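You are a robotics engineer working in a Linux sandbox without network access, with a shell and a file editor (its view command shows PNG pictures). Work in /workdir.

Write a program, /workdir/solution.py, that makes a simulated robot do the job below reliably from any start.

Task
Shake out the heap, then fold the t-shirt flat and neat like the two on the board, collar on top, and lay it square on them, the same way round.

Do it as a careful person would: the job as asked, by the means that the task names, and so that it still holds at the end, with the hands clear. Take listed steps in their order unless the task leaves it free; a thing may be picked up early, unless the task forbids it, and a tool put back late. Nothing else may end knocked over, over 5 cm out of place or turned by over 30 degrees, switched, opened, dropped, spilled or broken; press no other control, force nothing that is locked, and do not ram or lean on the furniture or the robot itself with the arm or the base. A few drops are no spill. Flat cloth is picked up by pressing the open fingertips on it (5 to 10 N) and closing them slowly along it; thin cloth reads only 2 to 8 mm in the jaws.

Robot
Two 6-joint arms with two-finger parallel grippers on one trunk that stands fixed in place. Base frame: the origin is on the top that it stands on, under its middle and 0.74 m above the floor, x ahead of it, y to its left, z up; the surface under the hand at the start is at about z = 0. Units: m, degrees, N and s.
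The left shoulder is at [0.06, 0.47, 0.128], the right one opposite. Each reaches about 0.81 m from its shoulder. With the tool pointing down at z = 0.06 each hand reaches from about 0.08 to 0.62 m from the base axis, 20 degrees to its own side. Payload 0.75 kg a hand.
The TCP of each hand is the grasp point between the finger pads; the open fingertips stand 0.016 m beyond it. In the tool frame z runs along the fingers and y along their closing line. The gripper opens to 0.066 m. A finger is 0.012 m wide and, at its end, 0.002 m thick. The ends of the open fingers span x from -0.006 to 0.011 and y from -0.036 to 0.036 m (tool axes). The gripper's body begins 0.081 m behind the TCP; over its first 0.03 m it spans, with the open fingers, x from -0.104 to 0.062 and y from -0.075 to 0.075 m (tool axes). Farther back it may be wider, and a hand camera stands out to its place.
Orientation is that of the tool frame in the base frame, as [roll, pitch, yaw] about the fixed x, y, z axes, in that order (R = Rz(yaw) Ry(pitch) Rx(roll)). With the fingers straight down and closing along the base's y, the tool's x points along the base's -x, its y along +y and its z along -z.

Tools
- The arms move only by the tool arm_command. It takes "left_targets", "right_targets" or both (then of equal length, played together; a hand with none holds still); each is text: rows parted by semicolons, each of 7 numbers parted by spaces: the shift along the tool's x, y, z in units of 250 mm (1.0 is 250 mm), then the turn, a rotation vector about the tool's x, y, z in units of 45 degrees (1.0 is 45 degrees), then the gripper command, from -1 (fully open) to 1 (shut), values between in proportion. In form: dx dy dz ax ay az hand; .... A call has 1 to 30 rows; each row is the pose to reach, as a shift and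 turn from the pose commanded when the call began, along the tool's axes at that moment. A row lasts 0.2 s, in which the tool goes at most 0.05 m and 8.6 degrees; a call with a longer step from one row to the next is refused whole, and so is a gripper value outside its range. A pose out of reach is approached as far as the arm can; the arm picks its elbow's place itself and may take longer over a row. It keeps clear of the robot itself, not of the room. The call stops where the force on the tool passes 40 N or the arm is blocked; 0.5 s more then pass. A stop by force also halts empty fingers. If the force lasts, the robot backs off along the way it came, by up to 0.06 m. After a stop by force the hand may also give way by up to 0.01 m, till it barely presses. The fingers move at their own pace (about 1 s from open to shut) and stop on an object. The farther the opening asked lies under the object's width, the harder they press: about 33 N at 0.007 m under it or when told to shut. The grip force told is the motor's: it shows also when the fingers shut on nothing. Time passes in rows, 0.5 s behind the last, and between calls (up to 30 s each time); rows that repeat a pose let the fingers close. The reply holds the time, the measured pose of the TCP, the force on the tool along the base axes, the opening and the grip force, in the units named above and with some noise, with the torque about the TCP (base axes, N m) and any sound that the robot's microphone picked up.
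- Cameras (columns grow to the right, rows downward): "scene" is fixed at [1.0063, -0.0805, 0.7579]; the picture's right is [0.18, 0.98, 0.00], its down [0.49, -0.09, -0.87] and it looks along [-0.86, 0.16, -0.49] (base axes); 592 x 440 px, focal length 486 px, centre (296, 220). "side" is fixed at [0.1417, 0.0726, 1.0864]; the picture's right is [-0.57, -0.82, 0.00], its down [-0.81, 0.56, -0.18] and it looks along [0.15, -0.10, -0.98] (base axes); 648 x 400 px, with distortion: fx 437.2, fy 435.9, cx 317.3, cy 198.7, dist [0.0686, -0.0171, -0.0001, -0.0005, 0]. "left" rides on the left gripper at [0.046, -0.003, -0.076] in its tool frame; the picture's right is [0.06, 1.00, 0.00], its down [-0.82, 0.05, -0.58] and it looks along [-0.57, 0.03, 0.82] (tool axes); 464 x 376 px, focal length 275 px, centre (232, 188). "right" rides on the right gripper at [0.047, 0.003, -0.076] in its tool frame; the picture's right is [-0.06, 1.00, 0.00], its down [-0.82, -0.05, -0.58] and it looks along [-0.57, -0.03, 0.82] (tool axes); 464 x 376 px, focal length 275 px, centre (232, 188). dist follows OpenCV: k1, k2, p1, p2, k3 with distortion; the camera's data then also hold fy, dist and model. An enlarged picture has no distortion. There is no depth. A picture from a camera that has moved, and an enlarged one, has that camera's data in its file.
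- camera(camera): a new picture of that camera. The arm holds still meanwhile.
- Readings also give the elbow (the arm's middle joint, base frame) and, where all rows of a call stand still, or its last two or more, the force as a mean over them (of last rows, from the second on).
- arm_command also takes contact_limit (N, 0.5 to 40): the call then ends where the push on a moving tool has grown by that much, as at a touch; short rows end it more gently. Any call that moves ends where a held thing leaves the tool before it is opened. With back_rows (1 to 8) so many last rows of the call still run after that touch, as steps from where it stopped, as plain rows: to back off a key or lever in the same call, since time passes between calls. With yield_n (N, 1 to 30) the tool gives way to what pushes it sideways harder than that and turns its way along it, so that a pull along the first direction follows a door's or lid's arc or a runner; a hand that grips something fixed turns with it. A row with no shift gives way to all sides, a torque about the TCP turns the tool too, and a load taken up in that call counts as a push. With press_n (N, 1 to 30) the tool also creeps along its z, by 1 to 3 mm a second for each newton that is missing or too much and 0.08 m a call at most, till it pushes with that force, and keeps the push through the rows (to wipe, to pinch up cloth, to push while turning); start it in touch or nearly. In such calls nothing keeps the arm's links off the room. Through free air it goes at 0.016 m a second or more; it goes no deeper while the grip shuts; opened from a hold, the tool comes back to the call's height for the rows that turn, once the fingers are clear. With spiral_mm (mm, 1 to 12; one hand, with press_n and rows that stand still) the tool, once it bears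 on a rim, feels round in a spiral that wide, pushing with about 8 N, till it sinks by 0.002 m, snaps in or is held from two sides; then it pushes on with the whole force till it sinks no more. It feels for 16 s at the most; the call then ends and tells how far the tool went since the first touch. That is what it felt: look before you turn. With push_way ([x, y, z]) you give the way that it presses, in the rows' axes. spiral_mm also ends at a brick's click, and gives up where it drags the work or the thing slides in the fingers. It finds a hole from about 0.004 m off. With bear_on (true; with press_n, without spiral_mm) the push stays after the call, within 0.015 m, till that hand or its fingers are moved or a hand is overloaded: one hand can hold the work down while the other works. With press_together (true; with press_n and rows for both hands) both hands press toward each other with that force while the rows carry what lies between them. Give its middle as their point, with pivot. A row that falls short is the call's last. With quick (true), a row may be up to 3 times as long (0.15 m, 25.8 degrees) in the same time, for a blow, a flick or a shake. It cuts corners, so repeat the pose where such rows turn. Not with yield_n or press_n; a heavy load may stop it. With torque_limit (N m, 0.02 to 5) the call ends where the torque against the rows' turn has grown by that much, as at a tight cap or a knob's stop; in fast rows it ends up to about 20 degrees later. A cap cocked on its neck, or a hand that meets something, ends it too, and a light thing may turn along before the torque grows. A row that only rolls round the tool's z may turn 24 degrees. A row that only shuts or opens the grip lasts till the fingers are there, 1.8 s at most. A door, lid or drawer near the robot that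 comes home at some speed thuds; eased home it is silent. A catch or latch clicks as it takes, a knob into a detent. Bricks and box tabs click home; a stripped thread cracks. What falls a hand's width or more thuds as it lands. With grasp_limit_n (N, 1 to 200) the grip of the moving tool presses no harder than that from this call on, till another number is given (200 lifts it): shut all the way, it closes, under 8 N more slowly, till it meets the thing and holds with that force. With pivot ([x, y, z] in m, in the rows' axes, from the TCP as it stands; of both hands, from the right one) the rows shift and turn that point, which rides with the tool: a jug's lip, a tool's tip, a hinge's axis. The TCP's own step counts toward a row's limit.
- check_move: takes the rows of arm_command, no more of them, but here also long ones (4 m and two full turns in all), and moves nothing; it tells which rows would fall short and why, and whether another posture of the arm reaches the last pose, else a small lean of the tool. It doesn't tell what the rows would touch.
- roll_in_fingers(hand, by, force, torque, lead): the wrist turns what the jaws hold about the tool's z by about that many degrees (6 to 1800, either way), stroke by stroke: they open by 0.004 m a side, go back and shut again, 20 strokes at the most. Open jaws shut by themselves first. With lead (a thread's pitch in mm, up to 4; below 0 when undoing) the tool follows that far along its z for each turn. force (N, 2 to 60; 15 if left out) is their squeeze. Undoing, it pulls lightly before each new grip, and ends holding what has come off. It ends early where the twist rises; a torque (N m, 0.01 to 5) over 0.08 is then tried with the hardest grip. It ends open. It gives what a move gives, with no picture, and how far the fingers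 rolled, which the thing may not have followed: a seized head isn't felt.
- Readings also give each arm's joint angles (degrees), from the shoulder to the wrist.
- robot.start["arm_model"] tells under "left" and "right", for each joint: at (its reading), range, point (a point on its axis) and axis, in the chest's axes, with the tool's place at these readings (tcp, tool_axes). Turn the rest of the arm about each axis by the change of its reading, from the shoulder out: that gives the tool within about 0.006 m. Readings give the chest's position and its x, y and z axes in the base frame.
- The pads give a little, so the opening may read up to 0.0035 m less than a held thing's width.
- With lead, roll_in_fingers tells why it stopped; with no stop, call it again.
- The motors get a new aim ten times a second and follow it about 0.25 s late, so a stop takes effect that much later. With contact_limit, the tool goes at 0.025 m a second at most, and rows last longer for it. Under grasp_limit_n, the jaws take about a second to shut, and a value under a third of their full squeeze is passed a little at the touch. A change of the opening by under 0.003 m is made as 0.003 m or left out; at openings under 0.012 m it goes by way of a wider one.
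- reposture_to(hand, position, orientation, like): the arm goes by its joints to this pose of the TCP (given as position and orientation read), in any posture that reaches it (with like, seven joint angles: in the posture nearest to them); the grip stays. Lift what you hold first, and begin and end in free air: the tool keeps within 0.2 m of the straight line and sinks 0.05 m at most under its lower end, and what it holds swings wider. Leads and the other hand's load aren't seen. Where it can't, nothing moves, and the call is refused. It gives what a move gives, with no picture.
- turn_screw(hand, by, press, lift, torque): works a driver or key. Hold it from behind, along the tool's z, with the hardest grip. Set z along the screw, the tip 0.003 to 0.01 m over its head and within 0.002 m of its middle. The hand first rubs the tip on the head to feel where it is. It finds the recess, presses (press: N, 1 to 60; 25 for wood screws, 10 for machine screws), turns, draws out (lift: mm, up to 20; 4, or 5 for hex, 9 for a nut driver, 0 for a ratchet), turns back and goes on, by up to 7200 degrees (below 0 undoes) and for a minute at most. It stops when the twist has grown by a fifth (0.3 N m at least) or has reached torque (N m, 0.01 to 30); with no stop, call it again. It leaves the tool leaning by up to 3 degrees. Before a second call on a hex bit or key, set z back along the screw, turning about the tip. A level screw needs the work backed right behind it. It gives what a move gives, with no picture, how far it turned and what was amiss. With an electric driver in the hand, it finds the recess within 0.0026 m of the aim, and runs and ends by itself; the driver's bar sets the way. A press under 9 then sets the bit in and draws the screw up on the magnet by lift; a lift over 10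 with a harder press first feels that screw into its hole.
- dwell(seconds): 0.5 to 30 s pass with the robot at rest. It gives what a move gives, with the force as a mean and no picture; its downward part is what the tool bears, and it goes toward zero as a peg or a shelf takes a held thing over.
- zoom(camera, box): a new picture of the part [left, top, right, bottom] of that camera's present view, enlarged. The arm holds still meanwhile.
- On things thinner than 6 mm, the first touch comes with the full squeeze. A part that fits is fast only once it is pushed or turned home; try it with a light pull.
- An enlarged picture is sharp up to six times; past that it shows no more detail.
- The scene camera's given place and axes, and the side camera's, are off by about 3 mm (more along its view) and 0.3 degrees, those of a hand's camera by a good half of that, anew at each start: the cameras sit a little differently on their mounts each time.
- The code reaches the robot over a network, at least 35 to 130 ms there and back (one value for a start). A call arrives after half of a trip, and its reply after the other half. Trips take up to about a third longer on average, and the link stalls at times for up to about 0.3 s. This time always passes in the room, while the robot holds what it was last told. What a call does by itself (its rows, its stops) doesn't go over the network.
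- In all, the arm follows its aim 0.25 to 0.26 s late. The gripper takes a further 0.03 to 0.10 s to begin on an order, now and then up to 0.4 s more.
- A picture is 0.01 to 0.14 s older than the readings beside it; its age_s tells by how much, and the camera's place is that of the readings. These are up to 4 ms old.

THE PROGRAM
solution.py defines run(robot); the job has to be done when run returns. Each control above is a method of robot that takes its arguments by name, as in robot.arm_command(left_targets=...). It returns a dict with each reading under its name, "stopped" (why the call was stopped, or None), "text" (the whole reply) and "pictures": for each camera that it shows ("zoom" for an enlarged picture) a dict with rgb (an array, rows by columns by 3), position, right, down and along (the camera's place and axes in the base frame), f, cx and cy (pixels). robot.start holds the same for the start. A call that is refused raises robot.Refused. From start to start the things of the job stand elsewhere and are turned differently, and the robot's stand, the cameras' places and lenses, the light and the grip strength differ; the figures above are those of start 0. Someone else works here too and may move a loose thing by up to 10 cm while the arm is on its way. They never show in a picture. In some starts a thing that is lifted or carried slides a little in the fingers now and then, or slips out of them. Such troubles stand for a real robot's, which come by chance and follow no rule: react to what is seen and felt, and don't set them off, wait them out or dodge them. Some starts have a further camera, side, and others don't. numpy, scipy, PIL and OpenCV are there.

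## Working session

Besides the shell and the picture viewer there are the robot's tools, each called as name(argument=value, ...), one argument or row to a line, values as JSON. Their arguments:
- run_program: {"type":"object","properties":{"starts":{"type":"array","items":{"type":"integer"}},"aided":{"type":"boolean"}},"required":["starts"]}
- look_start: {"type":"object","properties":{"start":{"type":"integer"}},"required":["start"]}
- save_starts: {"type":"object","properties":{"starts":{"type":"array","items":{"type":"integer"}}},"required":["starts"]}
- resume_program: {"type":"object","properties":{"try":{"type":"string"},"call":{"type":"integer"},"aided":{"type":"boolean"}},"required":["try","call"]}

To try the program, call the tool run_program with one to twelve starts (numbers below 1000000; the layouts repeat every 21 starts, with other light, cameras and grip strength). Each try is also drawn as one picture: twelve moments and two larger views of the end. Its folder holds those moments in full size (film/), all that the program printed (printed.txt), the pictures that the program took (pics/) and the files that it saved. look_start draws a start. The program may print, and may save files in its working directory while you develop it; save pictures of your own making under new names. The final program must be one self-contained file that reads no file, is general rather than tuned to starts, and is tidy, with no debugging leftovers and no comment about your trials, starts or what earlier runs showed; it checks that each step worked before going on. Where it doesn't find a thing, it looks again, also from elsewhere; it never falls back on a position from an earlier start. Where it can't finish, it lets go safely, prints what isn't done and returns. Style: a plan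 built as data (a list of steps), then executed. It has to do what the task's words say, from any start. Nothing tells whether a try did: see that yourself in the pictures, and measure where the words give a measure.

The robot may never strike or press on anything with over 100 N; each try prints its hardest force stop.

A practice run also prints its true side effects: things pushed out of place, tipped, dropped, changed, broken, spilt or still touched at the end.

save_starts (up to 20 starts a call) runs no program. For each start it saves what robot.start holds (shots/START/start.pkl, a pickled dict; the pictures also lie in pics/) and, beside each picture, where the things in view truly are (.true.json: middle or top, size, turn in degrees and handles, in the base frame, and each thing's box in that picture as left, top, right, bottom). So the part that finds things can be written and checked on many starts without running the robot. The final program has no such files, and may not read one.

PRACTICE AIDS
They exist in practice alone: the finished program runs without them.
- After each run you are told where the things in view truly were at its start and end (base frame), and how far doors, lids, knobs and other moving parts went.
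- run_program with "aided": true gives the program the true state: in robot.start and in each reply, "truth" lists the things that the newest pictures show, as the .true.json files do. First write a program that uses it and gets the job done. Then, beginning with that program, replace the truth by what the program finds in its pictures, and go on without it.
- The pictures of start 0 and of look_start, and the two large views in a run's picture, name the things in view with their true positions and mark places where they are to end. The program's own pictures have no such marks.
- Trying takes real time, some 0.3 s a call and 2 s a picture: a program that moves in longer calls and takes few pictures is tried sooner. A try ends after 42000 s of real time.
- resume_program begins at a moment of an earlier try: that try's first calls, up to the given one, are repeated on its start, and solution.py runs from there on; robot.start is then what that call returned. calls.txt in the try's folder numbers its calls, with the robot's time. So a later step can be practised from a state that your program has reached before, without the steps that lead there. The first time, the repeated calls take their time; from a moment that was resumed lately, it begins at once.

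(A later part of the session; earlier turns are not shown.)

```bash
cd /workdir; cat src/e_hands.py src/f_board.py
```

```text
TRAIL, RUN_UP = 0.48, 0.27  # it takes that far to trail the shirt, and to lay the doubled shirt down
PARK = {'left': pose((0.31, 0.52, 0.28), opening=JAWS), 'right': pose((0.27, -0.48, 0.28), opening=JAWS)}


def stop(places, speed=0.25, turn=0, point=(0, 0)):
    """A place for each hand on a route. The jaws turn by turn, and the fingers point that many degrees aside."""
    return dict(places=places, speed=speed, turn=turn, point=np.asarray(point))


def line_turn(before, after):
    """How far the line between the hands turns."""
    return wrap(bearing(np.subtract(after['left'][:2], after['right'][:2])) - bearing(np.subtract(before['left'][:2], before['right'][:2])))


def abreast(frame, width, t, z):
    """Places for the two hands side by side in a frame, each at its own t and z if two are given."""
    return dict(zip(HANDS, raised(frame.place(np.column_stack([(-width / 2, width / 2), np.broadcast_to(t, 2)])), z)))


def lengthwise(frame, s, ts, z):
    """Places for the two hands one behind the other in a frame, each at its own t."""
    return {hand: raised(frame.place((s, t)), z) for hand, t in zip(HANDS, ts)}


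def standing(hand, place, ways, leans, opening):
    """Poses at a place for jaws that close along each of the ways, with the fingers pointing that many degrees to its left."""
    closing = raised(heading(ways), 0)
    fingers = Rotation.from_rotvec(closing * np.asarray(leans)[:, None], degrees=True).apply((0, 0, -1))
    return poses_from(hand, place, np.stack([np.cross(closing, fingers), closing, fingers], -1), opening)


class Hands:
    """Pinches, carries and lets go of cloth, in poses that keep clear of the robot and the room."""

    def __init__(self, arms, eyes):
        self.arms, self.eyes = arms, eyes

    def holding(self):
        return [hand for hand in HANDS if self.arms.holds(hand)]

    def check(self, hands):
        if not all(self.arms.holds(hand) for hand in hands):
            raise Slip('the cloth slipped out')

    def cheapest(self, options):
        """Of each hand's poses with their costs, the cheapest with room to spare, and the cost."""
        short = {}
        for hand, (poses, costs) in options.items():
            gap = clearance(hand, poses, self.arms.room)
            costs = costs + 60 * np.maximum(0.025 - gap, 0) + 1000 * (gap < 0)
            best = np.argsort(costs)[:24]
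            short[hand] = poses[best], costs[best]
        picks = np.array(list(itertools.product(*(range(len(costs)) for _, costs in short.values()))))
        poses = {hand: short[hand][0][picks[:, i]] for i, hand in enumerate(short)}
        total = sum(short[hand][1][picks[:, i]] for i, hand in enumerate(short))
        if len(short) == 2:
            gap = gap_between(poses)
            total = total + 60 * np.maximum(0.04 - gap, 0) + 1000 * (gap < 0.012)
        if total.min() >= 1000:
            raise Trouble('there is no room for the hands')
        return {hand: poses[hand][total.argmin()] for hand in poses}, total.min()

    def pinches(self, targets, ends=None, turn=0, leeway=90, surface=0.0, kept=(), flips=(0, 180)):
        """Poses that pinch at each hand's (place, way of closing) and can go on, turning, to its end; and their cost."""
        options = {hand: (self.arms.aim[hand][None], np.zeros(1)) for hand in kept}
        for hand, (place, way) in targets.items():
            twist, lean, flip = np.array(list(itertools.product(range(-leeway, leeway + 1, 15), range(-45, 46, 9), flips))).T
            poses = standing(hand, raised(place[:2], surface + 0.004), bearing(way) + twist + flip, lean, PINCH)
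            later = poses[:, ROLL] - turn + (wrap(azimuth(hand, ends[hand]) - azimuth(hand, place)) if ends else 0)
            options[hand] = poses, abs(twist) / 35 + abs(lean) / 25 + (poses[:, ROLL] / 130) ** 2 + (later / 130) ** 4
        poses, cost = self.cheapest(options)
        return {hand: poses[hand] for hand in targets}, cost

    def pinch(self, poses, view):
        """Press the open fingertips on the cloth and shut them, once it is sure that the cloth still lies as in the view."""
        high, low = ({hand: changed(p, z=p[Z] + height) for hand, p in poses.items()} for height in (0.15, 0.035))
        self.arms.move(*self.release(poses), leg(high, 0.7, swing=True), leg(low, 0.4))
        if view and not self.holding() and self.eyes.has_moved(view, poses.values()):
            raise Miss('the shirt was moved')
        down = {hand: changed(p, xy=2 * p[:2] - self.arms.measured(hand)[:2], z=p[Z] + 0.006) for hand, p in poses.items()}
        shut = {hand: changed(p, opening=0) for hand, p in down.items()}
        with contextlib.suppress(Trouble):
            self.arms.move(leg(down, 0.1), leg(down, rows=4), leg(shut), press_n=7)
        if set(poses) - set(self.holding()):
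            raise Miss('a pinch caught no cloth')

    def route(self, stops, start=None):
        """Legs through the stops, and their cost. The jaws of two hands turn with the line between them."""
        last, legs, total = dict(start or self.arms.aim), [], 0
        twisted = dict.fromkeys(HANDS, 0)
        tilt, share, twist = np.array(list(itertools.product(range(-48, 121, 3), (0, 0.5, 1), (0, -20, 20, -45, 45, -80, 80, -120, 120)))).T
        for places, speed, turn, point in (s.values() for s in stops):
            options, rolls = {}, {}
            for hand, place in places.items():
                lean, forward = Frame((0, 0), azimuth(hand, place)).local(point)
                rolls[hand] = last[hand][ROLL] - twisted[hand] + wrap(azimuth(hand, place) - azimuth(hand, last[hand])) - turn
                poses = changed(np.tile(pose(place), (len(tilt), 1)), tilt=tilt, lean=lean * share, roll=rolls[hand] + twist)
                costs = abs(twist) / 30 + abs(tilt - last[hand][TILT]) / 90 + abs(lean) * (1 - share) / 35
                options[hand] = poses, costs + abs(tilt - forward - max(200 * place[Z] - 40, 0)) / 35
            poses, cost = self.cheapest(options)
            twisted.update({hand: poses[hand][ROLL] - rolls[hand] for hand in poses})
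            legs.append(leg(poses, speed))
            last.update(poses)
            total += cost
        return legs, total

    def carry(self, stops, exact=False):
        """Carry the cloth through the stops. To end exactly, halt short of the last and make up for how far the arms are off."""
        legs, _ = self.route(stops)
        if exact:
            before, last = [self.arms.aim, *(stretch['poses'] for stretch in legs)][-2:]
            legs[-1] = dict(legs[-1], poses={hand: p + (before[hand] - p) * 0.03 / distance(before[hand][:3], p[:3]) for hand, p in last.items()})
            self.arms.move(*legs)
            taut = unit(self.arms.aim['left'][:3] - self.arms.aim['right'][:3]) * (len(last) == 2)
            for hand, p in last.items():
                off = self.arms.aim[hand][:3] - self.arms.measured(hand)[:3]
                p[:3] += off - (off @ taut) * taut
            legs = [leg(last, 0.1)]
        self.arms.move(*legs)
        self.check(stops[0]['places'])

    def hoist(self, places):
        """Lift the cloth, let it hang from the places, and shake it."""
        now = {hand: self.arms.aim[hand][:3] for hand in places}
        turn = line_turn(now, places) if len(places) == 2 else 0
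        clear = {hand: raised(p[:2], max(p[Z], 0.16)) for hand, p in now.items()}
        half = {hand: (clear[hand] + places[hand]) / 2 for hand in places}
        for hand, place in half.items():
            place[:2] += heading(azimuth(hand, place)) * max(0.23 - distance(place[:2], SHOULDER[hand][:2]), 0)
        legs, _ = self.route([stop(clear, 0.35), stop(half, 0.5, turn / 2), stop(places, 0.5, turn / 2)])
        up = legs[-1]['poses']
        down = {hand: changed(p, z=p[Z] - 0.12) for hand, p in up.items()}
        self.arms.move(*legs, *[leg(down, 0.7), leg(up, 0.7)] * 2)
        self.check(places)

    def release(self, hands):
        """Legs that open the jaws and rise out of the cloth."""
        here = {hand: changed(self.arms.aim[hand], opening=max(self.arms.aim[hand][OPENING], PINCH)) for hand in hands}
        legs = [leg(here)] if any(self.arms.aim[hand][OPENING] == 0 for hand in hands) else []
        if any(p[Z] < 0.15 for p in here.values()):
            back = {hand: p - pose(0.035 * tool_axes(hand, p[None])[0, :, 2] - (0, 0, 0.005)) for hand, p in here.items()}
            legs += [leg(back, 0.2), leg({hand: changed(p, z=max(p[Z], 0.17)) for hand, p in back.items()}, 0.6)]
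        return legs

    def park(self, hands=HANDS):
        """Let go and get out of the cameras' way."""
        if any(distance(self.arms.aim[hand][:3], PARK[hand][:3]) > 0.01 for hand in hands):
            self.arms.move(*self.release(hands), leg({hand: PARK[hand] for hand in hands}, 0.7, swing=True))


class Sites:
    """Finds the places on the table that leave the most room for each piece of work."""

    def __init__(self, eyes):
        self.room, self.sweep = eyes.room, eyes.sweep
        self.off_robot = 4 * np.min([distance(GRID, 0) - MAST[0][2], *(distance(GRID, foot[:2]) - 0.08 for foot in SHOULDER.values())], 0)
        self.access = {hand: self.access_map(hand) for hand in HANDS}
        self.reach = {hand: 0.75 - distance(GRID, SHOULDER[hand][:2]) for hand in HANDS}
        self.middle = GRID.reshape(-1, 2)[np.min([self.room, *self.access.values()], 0).argmax()]

    def access_map(self, hand):
        """How deep each place lies in the part of the table where the hand can pinch."""
        places = raised(GRID[3::6, 3::6].reshape(-1, 2), 0.005)
        good = np.zeros(len(places), bool)
        for tilt, roll in ((0, 0), (0, 90), (20, 0), (40, 0)):
            good |= clearance(hand, np.hstack([places, np.tile((tilt, 0, roll, 0), (len(places), 1))]), []) > 0
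        return np.minimum(2 * depth_in(np.kron(good.reshape(CELLS // 6, -1), np.ones((6, 6))) > 0), self.room - 0.015)

    def roomiest(self, needs, angles, reach):
        """The frame that best meets needs of (map, local places, least depth), and the margin that is left."""
        def rate(place):
            margins = [lookup(field, place(points)).min(1) - least for field, points, least in needs]
            return -0.01 * np.log(np.exp(np.divide(margins, -0.01).clip(-50, 50)).sum(0))

        frame, _ = best_frame(rate, self.middle, angles, reach, 0.025)
        return best_frame(rate, frame.origin, frame.angle + np.arange(-6, 7, 3), 0.02, 0.005)

    @functools.cache
    def lane(self, hand):
        """Where one hand can trail the shirt along the table. It ends at the origin, and t runs to the tail."""
        tail = lattice(0.06, 0.09, 0.045) + (0, TRAIL - 0.02)
        return self.roomiest([(self.room, np.vstack([tail, lattice(0.05, 0.1, 0.05) + (0, 0.18)]), 0), (self.room, (0, 0), 0.03),
                              (self.access[hand], (0, 0), 0), (self.reach[hand], (0, TRAIL), 0.02),
                              (self.access[other(hand)], tail, 0)], range(-70, 1, 10) if hand == 'left' else range(40, 111, 10), 0.4)[0]

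    def drawing_needs(self, width, run):
        """What it takes for both hands, that far apart, to draw the shirt that far to the origin."""
        needs = [(self.off_robot, lattice(width / 2, 0.1, 0.02) + (0, 0.1), 0), (self.sweep, lattice(0.16, 0.15, 0.05) + (0, 0.2), -0.025)]
        for hand, s in zip(HANDS, (-width / 2, width / 2)):
            needs += [(self.access[hand], (s, 0), 0), (self.room, (s, 0), 0), (self.reach[hand], (s, run), 0.02),
                      (-3 * self.reach[hand], lattice(0.01, 0.15, 0.05) + (s, 0.2), -3 * 0.58)]
        return needs

    @functools.cache
    def landing(self, width):
        """Where both hands can draw the shirt out. They end on either side of the origin, and t runs to the tail."""
        corner = (0.24 if width < 0.33 else 0.15, 0.28)
        needs = [(self.sweep, np.add(corner, [(0, 0), (0, 0.12)]), 0.01), (self.room, [(-0.154, 0.31), (0.154, 0.33)], 0.005),
                 (self.access['right'], corner, 0), (self.access['left'], corner, 0)]
        return self.roomiest(needs + self.drawing_needs(width, 0.36), range(5, 46, 10), 0.25)[0]

    def runway(self):
        """Where the shirt can be drawn out by its hem, to be taken by its middle or by its right side next."""
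        hem, shoulder = SIDE_GRIPS - (0, SIDE_GRIPS[0, 1])
        needs = [(self.sweep, lattice(SIDE, 0.04, 0.04) + (0, 0.4), -0.02), (self.access['left'], [hem, (-0.145, 0.21)], 0.01),
                 (self.access['right'], shoulder, 0.01)]
        return self.roomiest(needs + self.drawing_needs(HEM_HOLD, 0.36), range(-15, 46, 10), 0.25)[0]

    def berth(self):
        """Where the shirt can lie flat, its hem toward the left arm, so that both its sides can be pinched."""
        body = lattice(0.16, 0.22, 0.04) + (0, CROSS_FOLD)
        needs = [(self.off_robot, body, 0), (self.sweep, np.vstack([body, (0.25, 0.12)]), -0.015), (2 * self.room, 0.9 * body, 0.03)]
        needs += [(self.access[hand], [(s, CROSS_FOLD), end], 0.02) for hand, s, end in zip(HANDS, (-0.14, 0.14), SIDE_GRIPS)]
        return self.roomiest(needs, range(-75, -34, 10), 0.15)[0]

    def pocket(self):
        """Where the doubled shirt can be laid, clear of the bay. The origin is the middle of its fold."""
        off_bay = depth_in(~painted(corners(BAY, BOARD)))
        piece = np.vstack([lattice(SIDE, 0.1, 0.04) + (0, 0.1), (0.26, 0.15)])
        needs = [(off_bay, piece, 0.015), (self.off_robot, piece, 0), (self.sweep, np.vstack([piece, lattice(0.12, 0.01, 0.04) + (0, RUN_UP)]), -0.01),
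                 (self.room, [(-0.04, 0), (-0.04, FOLDED[1])], 0), (self.reach['left'], (-0.145, RUN_UP), 0.08),
                 (-self.reach['left'], (-0.145, 0), -0.52), (self.access['right'], (0.145, 0), 0)]
        needs += [(self.access[hand], (SIDE_FOLD, t), 0.02) for hand, t in zip(HANDS, FOLD_GRIPS)]
        return self.roomiest(needs, range(-90, -19, 10), 0.25)[0]
SHOWN, TAPER = np.array([0.205, 0.231]), 0.06  # the pile's outline, which narrows toward its lower end
STEPS = np.arange(14) * 0.015  # how far a stroke has gone
DRIFT = 0.12  # a stroke may go astray by that share of its length
DRAG_FORCE, GYRATION = 7, 0.155  # friction holds the board back as if at that radius


class Glimpse:
    """The pile as a camera shows it near where it is expected: the rays to its outline and the places of its print."""

    def __init__(self, sight, tint, expected, margin, fingertips=None):
        self.eye, self.pivot = sight.eye, fingertips
        searched = sight.seen & sight.behind(expected, margin)
        red = sight.coloured(tint) & searched
        self.cloth = largest(closed(red, 0.012), red)
        require(area(self.cloth) > 0.008, 'the pile is not seen')
        self.marks = GRID[(depth_in(self.cloth) > 0.008) & (sight.light > -0.45) & (sight.strength < 0.2)]
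        self.jutting = area(red & ~sight.behind(expected, 0.02))
        edge = outline(self.cloth)[::2]
        fingers = grown(depth_in((sight.light < -0.75) & (sight.strength < 0.25)) > 0.018, 0.022)
        hidden = ~searched | (~sight.clear if fingertips is None else fingers)
        self.rays = raised(edge[~lookup(grown(hidden, 0.006), edge)], sight.height) - sight.eye

    def places(self, height, tilt=(0, 0, 0)):
        """Where the rays meet a level. A hand is turned by an unknown tilt about its fingertips."""
        eye, rays = self.eye, self.rays
        if self.pivot is not None:
            turn = Rotation.from_rotvec(tilt)
            eye, rays = self.pivot + turn.apply(eye - self.pivot), turn.apply(rays)
        return eye[:2] + rays[:, :2] * ((height - eye[2]) / rays[:, 2:])

    def rough_frame(self):
        """The print lies toward the hem."""
        require(len(self.marks) > 20, 'the way round of the pile is not seen')
        middle, _, angle = cv2.minAreaRect(GRID[self.cloth].astype(np.float32))
        away = bearing(middle - self.marks.mean(0))
        return Frame(middle, away + wrap(angle - away, 90))


def outside(glimpses, pile, top, size=SHOWN, tilt=(0, 0, 0)):
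    """How far each ray passes outside the pile, along s and along t, at the level where it comes closest."""
    levels = [np.vstack([glimpse.places(height, tilt) for glimpse in glimpses]) for height in np.linspace(0.018, top - 0.01, 3)]
    local = pile.local(levels)
    off = abs(local) - size / 2 + np.maximum(-local[..., 1:], 0) * (TAPER, 0)
    return off[off.max(2).argmin(0), np.arange(off.shape[1])]


def fit_pile(glimpses, guess, top):
    """The pile's frame that agrees best with the glimpses."""
    def off(values):
        return outside(glimpses, Frame(values[:2], values[2]), top, values[3:5], values[5:])

    def misses(values):
        return np.r_[off(values).max(1), (values[3:5] - SHOWN).repeat(20) * 0.3, values[5:] * 0.1]

    require(sum(len(glimpse.rays) for glimpse in glimpses) > 40, 'the pile is not seen')
    values = [*guess.origin, guess.angle, *SHOWN, 0, 0, 0]
    for loss in ('soft_l1', 'cauchy'):
        values = optimize.least_squares(misses, values, loss=loss, f_scale=0.003, x_scale=[1, 1, 300, 1, 1, 3, 3, 3]).x
    fitting = (abs(off(values)) < 0.006) & (off(values) < 0.006).all(1, keepdims=True)
    require(fitting.any(1).mean() > 0.5 and fitting.sum(0).min() > 20, 'the pile is not made out')
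    return Frame(values[:2], values[2])


class Strokes:
    """The ways to drag the board with one hand. A stroke takes a hitch some way, both in the board's own axes, and so
    moves the board along an arc. Places are complex here: t - is."""

    def __init__(self):
        s, t, self.ways = np.transpose([(s, t, way) for s, t in lattice(0.065, 0.08, 0.07) for way in range(0, 360, 15)])
        self.hitches, way = t - 1j * s, np.exp(1j * np.radians(self.ways))
        rates = (self.hitches.conj() * way).imag / (GYRATION ** 2 + abs(self.hitches) ** 2)
        self.turns = rates[:, None] * STEPS
        self.shifts = (way - 1j * rates * self.hitches)[:, None] * STEPS * np.exp(0.5j * self.turns) * np.sinc(self.turns / 2 / np.pi)

    def frames(self, start, kind, steps):
        shifts = self.shifts[kind, :steps + 1]
        return [Frame(start.place((-shift.imag, shift.real)), start.angle + np.degrees(turn)) for shift, turn in zip(shifts, self.turns[kind])]

    def search(self, start, goal, discs):
        """The first strokes (kind, steps) of the best ways to the goal that keep the board off the discs (x, y, radius)."""
        places, angles, costs = np.array([complex(*start.origin)]), np.radians([start.angle]), np.zeros(1)
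        firsts, found = None, []
        for _ in range(4):
            places = places[:, None, None] + np.exp(1j * angles)[:, None, None] * self.shifts
            angles = angles[:, None, None] + self.turns
            facing = np.exp(1j * angles)
            hand = places + facing * self.hitches[:, None]
            lack = np.maximum(abs(abs(hand - complex(*SHOULDER['left'][:2])) - 0.38) - 0.18, 0) + np.maximum(0.11 - abs(hand + 0.01), 0)
            for x, y, radius in discs:
                local = (complex(x, y) - places) / facing
                gap = np.hypot(np.maximum(abs(local.real) - BOARD[1] / 2, 0), np.maximum(abs(local.imag) - BOARD[0] / 2, 0))
                lack += np.maximum(radius + DRIFT * STEPS - gap, 0)
            costs = (costs[:, None, None] + 0.02 + 0.1 * STEPS + 4 * lack.cumsum(2) + (STEPS == 0)).ravel()
            places, angles = places.ravel(), angles.ravel()
            left = np.hypot(abs(places - complex(*goal.origin)), 0.1 * wrap(angles - np.radians(goal.angle), 2 * np.pi))
            best = np.argsort(costs + left)[:30000]
            cells = np.rint(np.column_stack([places[best].real, places[best].imag, 0.25 * angles[best]]) / 0.015)
            best = best[np.sort(np.unique(cells, axis=0, return_index=True)[1])[:600000 // self.turns.size]]
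            firsts = best if firsts is None else firsts[best // self.turns.size]
            places, angles, costs = places[best], angles[best], costs[best]
            found += zip(costs + 3 * left[best], firsts)
        return [divmod(first, len(STEPS)) for first in dict.fromkeys(first for _, first in sorted(found))]


class Board:
    """Finds the board with the pile, and slides it about with the left hand. Only that hand reaches it where it belongs."""

    def __init__(self, arms, eyes, hands):
        self.arms, self.eyes, self.hands = arms, eyes, hands
        self.home, self.top, self.strokes = None, PILE_TOP, Strokes()

    def glimpse(self, expected, margin, back, height):
        """Look at a place with the left hand's camera, from nearer its shoulder."""
        back = min(back, distance(expected.origin, SHOULDER['left'][:2]) - 0.21)
        spot = Frame(expected.origin, azimuth('left', expected.origin)).place((0, -back))
        tilt = max(bearing((height + 0.045, back + 0.046)) - 47, -22)
        there = {'left': pose(raised(spot, height), tilt=tilt, opening=JAWS)}
        self.arms.move(*self.hands.release(['left']), leg(there, 0.5, swing=True), leg(there, rows=2))
        return Glimpse(self.eyes.sight('left', self.top - 0.005), self.eyes.tint, expected, margin, self.arms.measured('left')[:3])

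    def from_afar(self, expected, margin):
        """The glimpses of the fixed cameras."""
        self.hands.park()
        glimpses = []
        for camera in self.eyes.cameras:
            with contextlib.suppress(Trouble):
                glimpses.append(Glimpse(self.eyes.sight(camera, self.top - 0.005), self.eyes.tint, expected, margin))
        return glimpses

    def locate(self, expected, margin=0.05):
        """Find the pile near where it is expected: with the fixed cameras and, if they do not make it out, the hand's as well."""
        glimpses = self.from_afar(expected, margin)
        with contextlib.suppress(Trouble):
            return self.eyes.note_pile(fit_pile(glimpses, expected, self.top))
        glimpses += [self.glimpse(expected, margin + 0.03, *view) for view in ((0.2, 0.27), (0.1, 0.27), (0.2, 0.13))]
        self.eyes.note_pile(fit_pile(glimpses, expected, self.top))

    def find(self):
        """Find the pile afresh: first where it was, or where the fixed cameras saw other cloth, then all round behind the mast."""
        seen = sorted((GRID[blob].mean(0) for blob in blobs(self.eyes.elsewhere & grown(self.eyes.top, 0.1), 0.004)), key=np.linalg.norm)
        guesses = [place for place in seen if distance(place, SHOULDER['left'][:2]) < 0.65][:1]
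        guesses += [SHOULDER['left'][:2] + 0.45 * heading(angle) for angle in (-135, -165, -110)]
        for guess in ([self.eyes.pile.origin] if self.eyes.pile else []) + guesses:
            with contextlib.suppress(Trouble):
                middle = GRID[self.glimpse(Frame(guess, 0), 0.15, 0.2, 0.27).cloth].mean(0)
                return self.locate(self.glimpse(Frame(middle, 0), 0.12, 0.2, 0.27).rough_frame())
        raise Trouble('the pile is not found')

    def handling(self, kind, frames):
        """The hand's poses for a stroke."""
        hitch, height = self.strokes.hitches[kind], PILE_TOP - 0.008
        ways, leans = np.transpose(list(itertools.product(range(0, 360, 45), (0, -15, 15))))
        poses = np.stack([standing('left', raised(frame.place((-hitch.imag, hitch.real)), height), frame.angle + ways, leans, PINCH)
                          for frame in frames], 1)
        gaps = clearance('left', poses.reshape(-1, 7), []).reshape(len(poses), -1).min(1)
        best = np.argmin(60 * np.maximum(0.025 - gaps, 0) + abs(leans) / 25 + (poses[:, :, ROLL] ** 2).max(1) / 130 ** 2)
        require(gaps[best] > 0.004, 'the hand has no room')
        return poses[best]

    def stroke(self, poses):
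        """Press the fingertips on the pile till they sink no more, and take it along."""
        above, near = ({'left': changed(poses[0], z=self.top + height)} for height in (0.11, 0.03))
        self.arms.move(*self.hands.release(['left']), leg(above, 0.6, swing=True), leg(near, 0.3))
        poses[:, :2] += self.arms.aim['left'][:2] - self.arms.measured('left')[:2]
        poses[:, Z] = self.top + 0.004
        for _ in range(4):
            self.arms.move(leg({'left': poses[0]}, 0.1), leg({'left': poses[0]}, rows=4), press_n=DRAG_FORCE)
            sunk, poses[:, Z] = poses[0, Z] - self.arms.aim['left'][Z], self.arms.aim['left'][Z]
            if sunk < 0.004:
                break
        self.arms.move(*(leg({'left': p}, 0.1) for p in poses[1:]), leg({'left': poses[-1]}), press_n=DRAG_FORCE)

    def pat(self, places):
        """Pat the top shirt down at these places of the pile."""
        legs, pile = self.hands.release(['left']), self.eyes.pile
        for place in pile.place(places):
            down = self.hands.pinches({'left': (place, pile.axes[1])}, leeway=0, surface=PILE_TOP + 0.004)[0]['left']
            down = changed(down, opening=0.05)
            up = {'left': changed(down, z=self.top + 0.05)}
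            legs += [leg(up, 0.45), leg({'left': down}, 0.2), leg({'left': down}), leg(up, 0.2)]
        self.arms.move(*legs)

    def judge(self):
        """How much of the print shows on the pile, how far it lies off the pile's middle, and how much cloth juts out."""
        pile = self.eyes.pile
        glimpses = self.from_afar(pile, 0.08)
        jutting = max((glimpse.jutting for glimpse in glimpses), default=0)
        marks = max((pile.local(glimpse.marks) for glimpse in glimpses if glimpse.eye[2] > 2 * distance(glimpse.eye[:2], pile.origin)),
                    key=len, default=())
        if len(marks) * CELL ** 2 < 0.75 * PRINT_AREA:
            near = self.glimpse(pile, 0.08, 0.1, 0.3)
            marks = max(marks, fit_pile([near], pile, self.top).local(near.marks), key=len)
        require(len(marks), 'the front of the shirt does not show')
        return len(marks) * CELL ** 2, marks.mean(0), jutting

    def is_at(self, goal, shift, turn):
        return distance(self.eyes.pile.origin, goal.origin) < shift and abs(wrap(self.eyes.pile.angle - goal.angle)) < turn

    def bring(self, goal, shift, turn, cloth=()):
        """Slide the board till it is that near the goal, looking after each stroke. It keeps off the robot and the cloth."""
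        discs = [(0, 0, MAST[0][2] + 0.004), (*SHOULDER['left'][:2], 0.118)] + [(*place, 0.008) for place in cloth]
        for _ in range(9):
            if self.is_at(goal, shift, turn):
                return
            for kind, steps in self.strokes.search(self.eyes.pile, goal, discs)[:30]:
                frames = self.strokes.frames(self.eyes.pile, kind, steps)
                with contextlib.suppress(Trouble):
                    poses = self.handling(kind, frames)
                    break
            else:
                raise Trouble('there is no way to move the board')
            self.stroke(poses)
            self.locate(frames[-1])
        require(self.is_at(goal, shift, turn), 'the board does not get to its place')
```

```bash
cd /workdir; cat src/b_arms.py; cat dev/shim.py dev/build.py
```

```text
# Poses. A pose is the place of the fingertips, three angles and the opening of the jaws. The tilt leans
# the fingers away from their shoulder, the lean sideways, and the roll turns the hand about them.
X, Y, Z, TILT, LEAN, ROLL, OPENING = range(7)


def pose(place, tilt=0, lean=0, roll=0, opening=0):
    return np.array([*place, tilt, lean, roll, opening], float)


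def changed(old, xy=None, z=None, tilt=None, lean=None, roll=None, opening=None):
    new = old.copy()
    for part, value in zip((np.s_[:2], Z, TILT, LEAN, ROLL, OPENING), (xy, z, tilt, lean, roll, opening)):
        if value is not None:
            new[..., part] = value
    return new


def other(hand):
    return HANDS[hand == 'left']


def azimuth(hand, place):
    return bearing(np.asarray(place)[..., :2] - SHOULDER[hand][:2])


def tool_axes(hand, poses):
    angles = np.column_stack([azimuth(hand, poses), 180 - poses[:, TILT], poses[:, LEAN]])
    roll = Rotation.from_euler('z', poses[:, ROLL, None], degrees=True)
    return (Rotation.from_euler('ZYX', angles, degrees=True) * roll).as_matrix()


def poses_from(hand, tip, axes, opening):
    """The poses with the fingertips at one place and the given stack of tool axes."""
    own = Rotation.from_euler('z', -azimuth(hand, tip), degrees=True) * Rotation.from_matrix(axes)
    return np.array([pose(tip, wrap(180 - a), b, c, opening) for a, b, c in own.as_euler('YXZ', degrees=True)])


def skeleton(hand, poses):
    """Tool axes, wrist and elbow for each pose, and whether the joints allow it."""
    axes = tool_axes(hand, poses)
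    wrist = poses[:, :3] - (HAND + FINGERTIP) * axes[:, :, 2]
    arm = wrist - SHOULDER[hand]
    span = np.linalg.norm(arm, axis=1)
    out = np.linalg.norm(arm[:, :2], axis=1)
    upper = np.arctan2(out, arm[:, 2]) - np.arccos(np.clip((UPPER_ARM ** 2 + span ** 2 - FOREARM ** 2) / (2 * UPPER_ARM * span), -1, 1))
    elbow = SHOULDER[hand] + UPPER_ARM * raised(unit(arm[:, :2]) * np.sin(upper)[:, None], np.cos(upper))
    forearm, hinge = unit(wrist - elbow), unit(np.cross((0, 0, 1), arm))
    along, under, aside = ((way * axes[:, :, 2]).sum(1) for way in (forearm, np.cross(hinge, forearm), hinge))
    bend, twist = np.degrees([np.arccos(along.clip(-1, 1)), abs(np.arctan2(aside, under))])
    ahead = (arm[:, :2] * heading(azimuth(hand, poses))).sum(1)
    allowed = (span < 0.598) & (span > 0.13) & (ahead > 0.08) & (abs(np.degrees(upper) + 5) < 82) & (bend > 9) & (bend < 121)
    return axes, wrist, elbow, allowed & (twist < 70) & (abs(poses[:, ROLL]) + twist < 165)


def balls(hand, poses):
    """The hand and its arm as balls: their centres for each pose, and their radii."""
    axes, wrist, elbow, _ = skeleton(hand, poses)
    centres = poses[:, None, :3] + np.einsum('nij,kj->nki', axes, HAND_BALLS[:, :3])
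    links = [a + (b - a) * share for a, b in ((wrist, elbow), (elbow, SHOULDER[hand])) for share in np.arange(1, 7) / 6]
    return np.concatenate([centres, np.stack(links, 1)], 1), np.r_[HAND_BALLS[:, 3], [0.033] * len(links)]


def clearance(hand, poses, room):
    """The gap that each pose leaves to the robot and to the room: maps of the distance from things, with their heights."""
    centres, radii = balls(hand, poses)
    gaps = [from_segment(centres, a, b) - radii - radius for a, b, radius in MAST]
    centres, radii = centres[:, :len(HAND_BALLS)], HAND_BALLS[:, 3]
    for shoulder in SHOULDER.values():
        gaps.append(from_segment(centres, shoulder * [1, 1, -1], shoulder) - radii - 0.075)
        gaps.append(np.maximum(distance(centres[..., :2], shoulder[:2]) - 0.115, centres[..., 2] - 0.035) - radii)
    gaps += [np.maximum(lookup(field, centres), centres[..., 2] - height) - radii for field, height in room]
    gaps.append((centres[..., 2] - radii)[:, 2:])
    _, wrist, _, allowed = skeleton(hand, poses)
    return np.where(allowed, np.minimum(np.concatenate(gaps, 1).min(1), 0.592 - distance(wrist, SHOULDER[hand])), -1)


def gap_between(poses):
    """The gap between the two arms, for each pair of their poses."""
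    (a, radii), (b, _) = (balls(hand, poses[hand]) for hand in HANDS)
    squares = (a * a).sum(2)[:, :, None] + (b * b).sum(2)[:, None] - 2 * a @ b.transpose(0, 2, 1)
    return (np.sqrt(abs(squares)) - radii[:, None] - radii).min((1, 2))


def leg(poses, speed=0.25, swing=False, rows=1):
    """A stretch of a move: a pose for each moving hand, reached on a line or by a swing round its shoulder."""
    return dict(poses=poses, speed=speed, swing=swing, rows=rows)


SHARES = np.linspace(0, 1, 21)
SHIFTS = np.array([pose((0, 0, 0), tilt, lean) for tilt in range(-56, 81, 8) for lean in range(-36, 37, 12)])


def between(hand, start, end, swing):
    """Poses from start to end that bend round the mast. In a wide swing the arm draws in first, to pass the other arm."""
    poses = changed(start + (end - start) * SHARES[:, None], opening=end[OPENING])
    centre, angles = SHOULDER[hand][:2], azimuth(hand, [start, end])
    if swing and np.ptp(angles) > 15:
        first, last = distance([start[:2], end[:2]], centre)
        radii = np.interp(SHARES, (0, 0.35, 0.65, 1), (first, min(first, 0.32), min(last, 0.32), last))
        poses[:, :2] = centre + heading(np.interp(SHARES, (0.2, 0.8), angles)) * radii[:, None]
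    aside = poses[:, :2] - np.column_stack([np.interp(poses[:, Z], (0.08, 0.58), (0, MAST[1][1][0])), 0 * SHARES])
    gaps = distance(aside, 0)
    poses[:, :2] += unit(aside) * np.maximum(min(gaps[0], gaps[-1], 0.14) - gaps, 0)[:, None]
    return poses


def eased(hand, poses, rivals, room, margin):
    """The poses, tilted and leant as little and as smoothly as it takes to keep in reach and clear of the other arm's."""
    def gaps(own, others):
        return np.minimum(clearance(hand, own, room), gap_between({hand: own, other(hand): others}) - 0.008)

    plain = gaps(poses, rivals)
    short, possible = distance(poses[0, :3], poses[-1, :3]) < 0.05, clearance(hand, poses[-1:], [])[0] > margin - 0.014
    ends_well = possible and (short or plain[-1] > -0.01)
    if ends_well and (short or plain.min() >= min(plain[0], plain[-1], margin) - 0.002):
        return poses
    trials = poses[1:, None] + SHIFTS
    trials[abs(trials[..., LEAN]) < 6, LEAN] = 0
    lack = np.clip(margin + 0.003 - gaps(trials.reshape(-1, 7), np.repeat(rivals[1:], len(SHIFTS), 0)), 0, 0.06)
    costs = 2000 * lack.reshape(len(trials), -1) + distance(SHIFTS, 0) / 50
    if ends_well:
        trials[-1], costs[-1] = poses[-1], 1000 * distance(SHIFTS, 0)
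    changes = (distance(SHIFTS[:, None], SHIFTS) / 12) ** 2
    totals, onward = [changes[distance(SHIFTS, 0).argmin()] + costs[0]], 0
    for cost in costs[1:]:
        totals.append((totals[-1] + changes).min(1) + cost)
    for i in reversed(range(len(costs))):
        best = np.argmin(totals[i] + onward)
        poses[i + 1], onward = trials[i, best], changes[best]
    return poses


def path(start, legs, room, margin):
    """The poses of each hand, row by row, from the start poses on, and the number of the leg that each row belongs to."""
    rows, numbers = {hand: start[hand][None] for hand in HANDS}, [0]
    for number, stretch in enumerate(legs):
        fine = {hand: between(hand, rows[hand][-1], stretch['poses'].get(hand, rows[hand][-1]), stretch['swing']) for hand in HANDS}
        step, turn = min(stretch['speed'] * ROW_TIME, 0.14), np.clip(stretch['speed'] * 50, 7.5, 22)
        effort = 1e-6
        for hand in stretch['poses']:
            poses = fine[hand] = eased(hand, fine[hand], fine[other(hand)], room, margin)
            turns = Rotation.from_matrix(tool_axes(hand, poses))
            effort = np.maximum(effort, distance(poses[1:, :3], poses[:-1, :3]) / step)
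            effort = np.maximum(effort, np.degrees((turns[1:] * turns[:-1].inv()).magnitude()) / turn)
        effort = np.r_[0, effort.cumsum()]
        count = max(stretch['rows'], int(np.ceil(effort[-1] - 0.02)))
        marks = np.arange(1, count + 1) / count * effort[-1]
        for hand in HANDS:
            rows[hand] = np.vstack([rows[hand], np.column_stack([np.interp(marks, effort, part) for part in fine[hand].T])])
        numbers += [number] * count
    return rows, numbers


class Arms:
    """Moves the hands along legs and keeps track of what they were told and where they are."""

    def __init__(self, robot):
        self.robot, self.reading, self.room = robot, robot.start, []
        self.aim = {hand: self.measured(hand) for hand in HANDS}
        for hand in HANDS:
            self.aim[hand][OPENING] = JAWS if self.aim[hand][OPENING] > 0.02 else 0

    def measured(self, hand):
        axes = Rotation.from_euler('xyz', self.reading[hand + '_orientation'], degrees=True).as_matrix()
        tip = self.reading[hand + '_position'] + FINGERTIP * axes[:, 2]
        return poses_from(hand, tip, axes[None], self.reading[hand + '_opening'])[0]

    def holds(self, hand):
        return self.aim[hand][OPENING] == 0 and self.reading[hand + '_opening'] > EMPTY_JAWS

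    def move(self, *legs, **options):
        """Play the legs. Where an arm falls short, go on from there with a wider berth."""
        for margin in (0.012, 0.03, 0.045):
            rows, numbers = path(self.aim, legs, self.room, margin)
            rows = {hand: rows[hand] for hand in HANDS if any(hand in stretch['poses'] for stretch in legs)}
            done = self.play(rows, options)
            if done == len(numbers) - 1:
                return
            off = sum(distance(poses[done:, :3], self.aim[hand][:3]) for hand, poses in rows.items())
            legs = legs[numbers[min(done + off.argmin() + 1, len(numbers) - 1)]:]
        raise Trouble('a move fell short')

    def play(self, rows, options):
        """Send the rows in as few calls as may be. Tells how many were surely reached."""
        turns = [Rotation.from_matrix(tool_axes(hand, poses)) for hand, poses in rows.items()]
        first, total = 0, len(turns[0]) - 1
        while first < total:
            last = min(first + 30, total)
            while any((turn[first:last + 1] * turn[first].inv()).magnitude().max() > 2.9 for turn in turns):
                last -= 1
            if not self.send({hand: poses[first:last + 1] for hand, poses in rows.items()}, options):
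                break
            first = last
        return first

    def send(self, rows, options):
        targets, quick = {}, False
        for hand, poses in rows.items():
            axes = tool_axes(hand, poses)
            shifts = (poses[:, :3] - FINGERTIP * axes[:, :, 2] - poses[0, :3] + FINGERTIP * axes[0, :, 2]) @ axes[0]
            turns = Rotation.from_matrix(axes[0].T @ axes)
            quick |= distance(shifts[1:], shifts[:-1]).max() > 0.0495 or (turns[1:] * turns[:-1].inv()).magnitude().max() > 0.148
            table = np.column_stack([shifts / 0.25, turns.as_rotvec() * 4 / np.pi, 1 - 2 * poses[:, OPENING] / JAWS])[1:]
            targets[hand + '_targets'] = '; '.join(' '.join(f'{value:.5f}' for value in row) for row in table)
        try:
            self.reading = self.robot.arm_command(**targets, **options, **({'quick': True} if quick else {}))
        except self.robot.Refused as refusal:
            raise Trouble(f'a move was refused: {refusal}')
        stopped, pressed = self.reading['stopped'], 'press_n' in options
        lag = max(distance(self.measured(hand)[:3], poses[-1, :3]) for hand, poses in rows.items())
        short = lag > (0.02 if 'out of reach' in self.reading['text'] else 0.08) and not pressed
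        for hand, poses in rows.items():
            self.aim[hand] = poses[-1].copy()
            if stopped or short or pressed:
                self.aim[hand][:OPENING] = self.measured(hand)[:OPENING]
            if stopped or short:
                self.aim[hand][OPENING] = poses[np.argmin(distance(poses[:, :3], self.aim[hand][:3])), OPENING]
        require(not stopped, f'a move was stopped: {stopped}')
        return not short


# ---- development shim
import json, sys, time, traceback
_run, _LOG, _T0 = run, open('log.txt', 'w'), time.time()
def say(*a): print(*a, file=_LOG, flush=True)
def r3(v, n=3): return np.round(np.asarray(v, float), n).tolist()
class TimeUp(BaseException): pass
class Logged:
    def __init__(s, robot):
        s.r, s.start, s.Refused, s.n, s.cpu, s.t, s.last = robot, robot.start, robot.Refused, 0, time.process_time(), 0, robot.start
    def __getattr__(s, name):
        def call(**k):
            if time.time() - _T0 > CAP * 60 and not FINISHING[0]: raise TimeUp()
            cpu = time.process_time() - s.cpu; s.n += 1
            try: r = getattr(s.r, name)(**k)
            except s.Refused as e: s.n -= 1; say('REFUSED', name, e); raise
            finally: s.cpu = time.process_time()
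            s.t = r.get('time_s', s.t); s.last = r
            where = '/'.join(f.name for f in traceback.extract_stack()[:-1] if f.name not in ('run', 'call', 'send', 'move', '<module>', 'w', '<listcomp>', 'co2', 'p2'))
            where = where.split('/')[-3:]
            o = f"[{s.n} t={s.t:.1f} w={time.time()-_T0:.0f} cpu={cpu:.2f}] {name} {'/'.join(where)} " + ' '.join(f'{a}={v.count(";")+1 if a.endswith("targets") else v}' for a, v in k.items())
            for cam, p in (r.get('pictures') or {}).items() if name in ('camera', 'zoom') else ():
                cam = cam if name == 'camera' else 'z' + k['camera']
                cv2.imwrite(f'my{s.n:03d}_{cam}.png', p['rgb'][..., ::-1]); json.dump({a: np.asarray(v).tolist() for a, v in p.items() if a != 'rgb'}, open(f'my{s.n:03d}_{cam}.json', 'w'))
            if r.get('stopped'): o += f" STOP={r['stopped']}"
            for h in HANDS:
                if h + '_targets' in k:
                    o += f"\n     {h[0]} p={r[h+'_position']} o={r[h+'_orientation']} F={r[h+'_contact_force']} op={r[h+'_opening']} gf={r[h+'_grip_force']} q={[round(q) for q in r[h+'_joint angles']]}"
            if name == 'arm_command':
                extra = [l for l in r['text'].splitlines() if not l.startswith(('left_', 'right_', 'time_s', 'chest')) and l.strip()]
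                if extra: o += '\n     TEXT ' + ' | '.join(extra)[:400]
            say(o)
            for t in r.get('truth') or []:
                if t['name'].endswith('t-shirt') and 'own_corners' in t and (name not in ('camera', 'zoom') or k['camera'] != 'side'):
                    say('     TRUTH', json.dumps({a: t.get(a) for a in ('own_corners', 'neck', 'top_z', 'lies_open')}))
            return r
        return call
FINISHING = [False]
def run(robot):
    G = globals()
    c = robot.start['pictures']['scene']['position'] if 'scene' in robot.start.get('pictures', {}) else (0, 0)
    V = VARIANTS.get((round(float(c[0]), 3), round(float(c[1]), 3)), {}); G.update(V); say('variant', V); print('variant', V)
    R = Logged(robot)
    for t in robot.start.get('truth') or []: say('START', t)
    def snap():
        if SNAP: R.camera(camera='scene')
    def after(cls, name, fn):
        old = getattr(cls, name)
        def w(self, *a, **k):
            o = old(self, *a, **k); fn(self, o, *a); return o
        setattr(cls, name, w)
    def sent(self, o, rows, options):
        for h, p in rows.items(): say(f'     {h[0]} aim={r3(p[-1,:3])} {r3(p[-1,3:6],0)} got={r3(self.measured(h)[:3])} {r3(self.measured(h)[3:6],0)}')
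    after(Arms, 'send', sent)
    after(Hands, 'hoist', lambda *a: snap())
    def closeup(cam, points):
        P = robot.start['pictures'].get(cam)
        if P is None or not SNAP: return
        u, v = project(P, np.asarray(points, float)); h, w = P['rgb'].shape[:2]
        box = [int(max(u.min(), 0)), int(max(v.min(), 0)), int(min(u.max(), w - 1)), int(min(v.max(), h - 1))]
        if box[2] - box[0] > 20 and box[3] - box[1] > 20:
            with contextlib.suppress(R.Refused): R.zoom(camera=cam, box=box)
    def carried(self, o, *a):
        if sys._getframe(2).f_code.co_name in ('lay', 'trail'): return
        P = [self.arms.aim[h][:3] for h in HANDS]
        closeup('scene', [p * (1, 1, k) + (x, y, 0.05 * k) for p in P for k in (0, 1) for x in (-.16, .16) for y in (-.12, .12)])
    after(Hands, 'carry', carried)
    def portrait(s, *a):
        p = s.eyes.pile
        for cam in ('side', 'scene'): closeup(cam, [raised(c, z) for c in corners(p, BOARD + 0.08) for z in (0, 0.09)])
        if SNAP:
            with contextlib.suppress(Trouble): s.board.glimpse(p, 0.1, 0.1, 0.27)
            for t in R.last.get('truth') or []: say('  NOW', t)
    after(Job, 'inspect', portrait); after(Job, 'put_back', portrait)
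    after(Job, 'measure_piece', lambda s, o: closeup('side', [raised(s.piece.place((a, b)), 0) for a in (-.3, .3) for b in (-.04, .29)]))
    after(Shirt, '__init__', lambda s, o, *a: say(f'  SHIRT n={R.n} o={r3(s.origin)} a={s.angle:.1f} up={s.face_up} shown={s.shown:.2f} lack={s.lacking:.2f} cov={s.covered:.2f} stray={s.stray:.2f} open={s.is_open()}'))
    after(Job, 'survey', lambda s, o: say('  SITES', *[f'{r3(f.origin)} {f.angle}' for f in (s.berth, s.pocket)]))
    co = G['cheapest_of']
    def co2(plan, choices, *m):
        why = []
        def p2(*c):
            tag = ','.join(str(getattr(a, '__name__', a)) for a in c if not isinstance(a, Tip))
            try: o = plan(*c); why.append((round(float(o[0]), 1), tag)); return o
            except Trouble as e: why.append((999, tag + ' ' + str(e)[-12:])); raise
        try: return co(p2, choices, *m)
        finally: say('  CHOICE', sys._getframe(1).f_code.co_name, sorted(why)[:6])
    G['cheapest_of'] = co2
    def piled(s, o, p):
        if TRUE and 'truth' in R.last and not any('board' in t['name'] for t in R.last['truth']): sys._getframe(2).f_locals['self'].glimpse(p, 0.1, 0.2, 0.27)
        T = sorted((t for t in R.last.get('truth') or [] if 'own_corners' not in t and 'tub' not in t['name']), key=lambda t: -t['centre'][2])
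        say(f'  PILE n={R.n} {r3(p.origin)} {p.angle:.1f}', *[f"| {t['name'][:1]} {r3((p.origin - t['centre'][:2]) * 1000, 0)} {wrap(p.angle - t['yaw'] - 90):.0f}" for t in T])
    after(Eyes, 'note_pile', piled)
    after(Board, 'handling', lambda s, o, k, fr: say(f'  STROKE ({-s.strokes.hitches[k].imag:.2f},{s.strokes.hitches[k].real:.2f}) {s.strokes.ways[k]:.0f}x{len(fr)-1} -> {r3(fr[-1].origin)} {fr[-1].angle:.1f}'))
    bo = G['borders']
    def bo2(v, f, axis, lines):
        o = bo(v, f, axis, lines); say(f'  BORDERS n={R.n} axis={axis} {r3(np.asarray(o)[:, ::max(len(lines) // 3, 1)])}'); return o
    G['borders'] = bo2
    after(Job, 'measure_piece', lambda s, o: say(f'  PIECE {r3(s.piece.origin)} {s.piece.angle:.1f} length={s.length:.3f}'))
    after(Job, 'inspect', lambda s, o: say(f'  JUT {r3(np.percentile(s.jutting, (5, 50, 90, 98)))}'))
    req = G['require']
    def soft(c, m):
        if not c and sys._getframe(1).f_code.co_name in SOFT: say('  SOFT', m); print('soft:', m)
        else: req(c, m)
    G['require'] = soft
    def staged(name, fn):
        def w(job):
            say(f'== {name} t={R.t:.0f} n={R.n}')
            try: fn(job)
            except Trouble as e:
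                say('  TROUBLE', e, '/'.join(f'{f.name}:{f.lineno}' for f in traceback.extract_tb(e.__traceback__)[1:])); print(f't={R.t:.0f} n={R.n}', end=' '); snap(); raise
        return w
    for i, (name, fn, *rest) in enumerate(PLAN):
        w = staged(name, fn); setattr(Job, fn.__name__, staged(name, getattr(Job, fn.__name__))); PLAN[i] = (name, getattr(Job, fn.__name__), *rest)
    try: _run(R)
    except TimeUp: print('TIME UP'); say('TIME UP')
    except Exception: say(traceback.format_exc()); print(traceback.format_exc()[-600:])
    FINISHING[0] = True
    for cam in robot.start['pictures']:
        if cam in ('side', 'scene'): R.camera(camera=cam)
    print(f't={R.t:.0f} calls={R.n} wall={(time.time()-_T0)/60:.0f} min')
"""python dev/build.py final | dev CAP=.. SOFT=.. [start:K=V,K=V ...]"""
import sys,os,pickle
src='\n\n\n'.join(open('/workdir/src/'+f).read().strip('\n') for f in sorted(os.listdir('/workdir/src')) if f.endswith('.py'))+'\n'
if sys.argv[1]!='final':
    o=dict(CAP=150,SOFT=(),SNAP=True,TRUE=False); V={}
    for a in sys.argv[2:]:
        if a.split(':')[0].isdigit():
            n,v=a.split(':',1); c=pickle.load(open(f'/workdir/shots/{n}/start.pkl','rb'))['pictures']['scene']['position']
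            V[round(float(c[0]),3),round(float(c[1]),3)]=eval(f'dict({v})')
        else: k,v=a.split('=',1); o[k]=eval(v)
    src+=open('/workdir/dev/shim.py').read()+''.join(f'{k} = {v!r}\n' for k,v in o.items())+f'VARIANTS = {V!r}\n'
open('/workdir/solution.py','w').write(src); compile(src,'solution.py','exec'); print(len(src.splitlines()),'lines')
```

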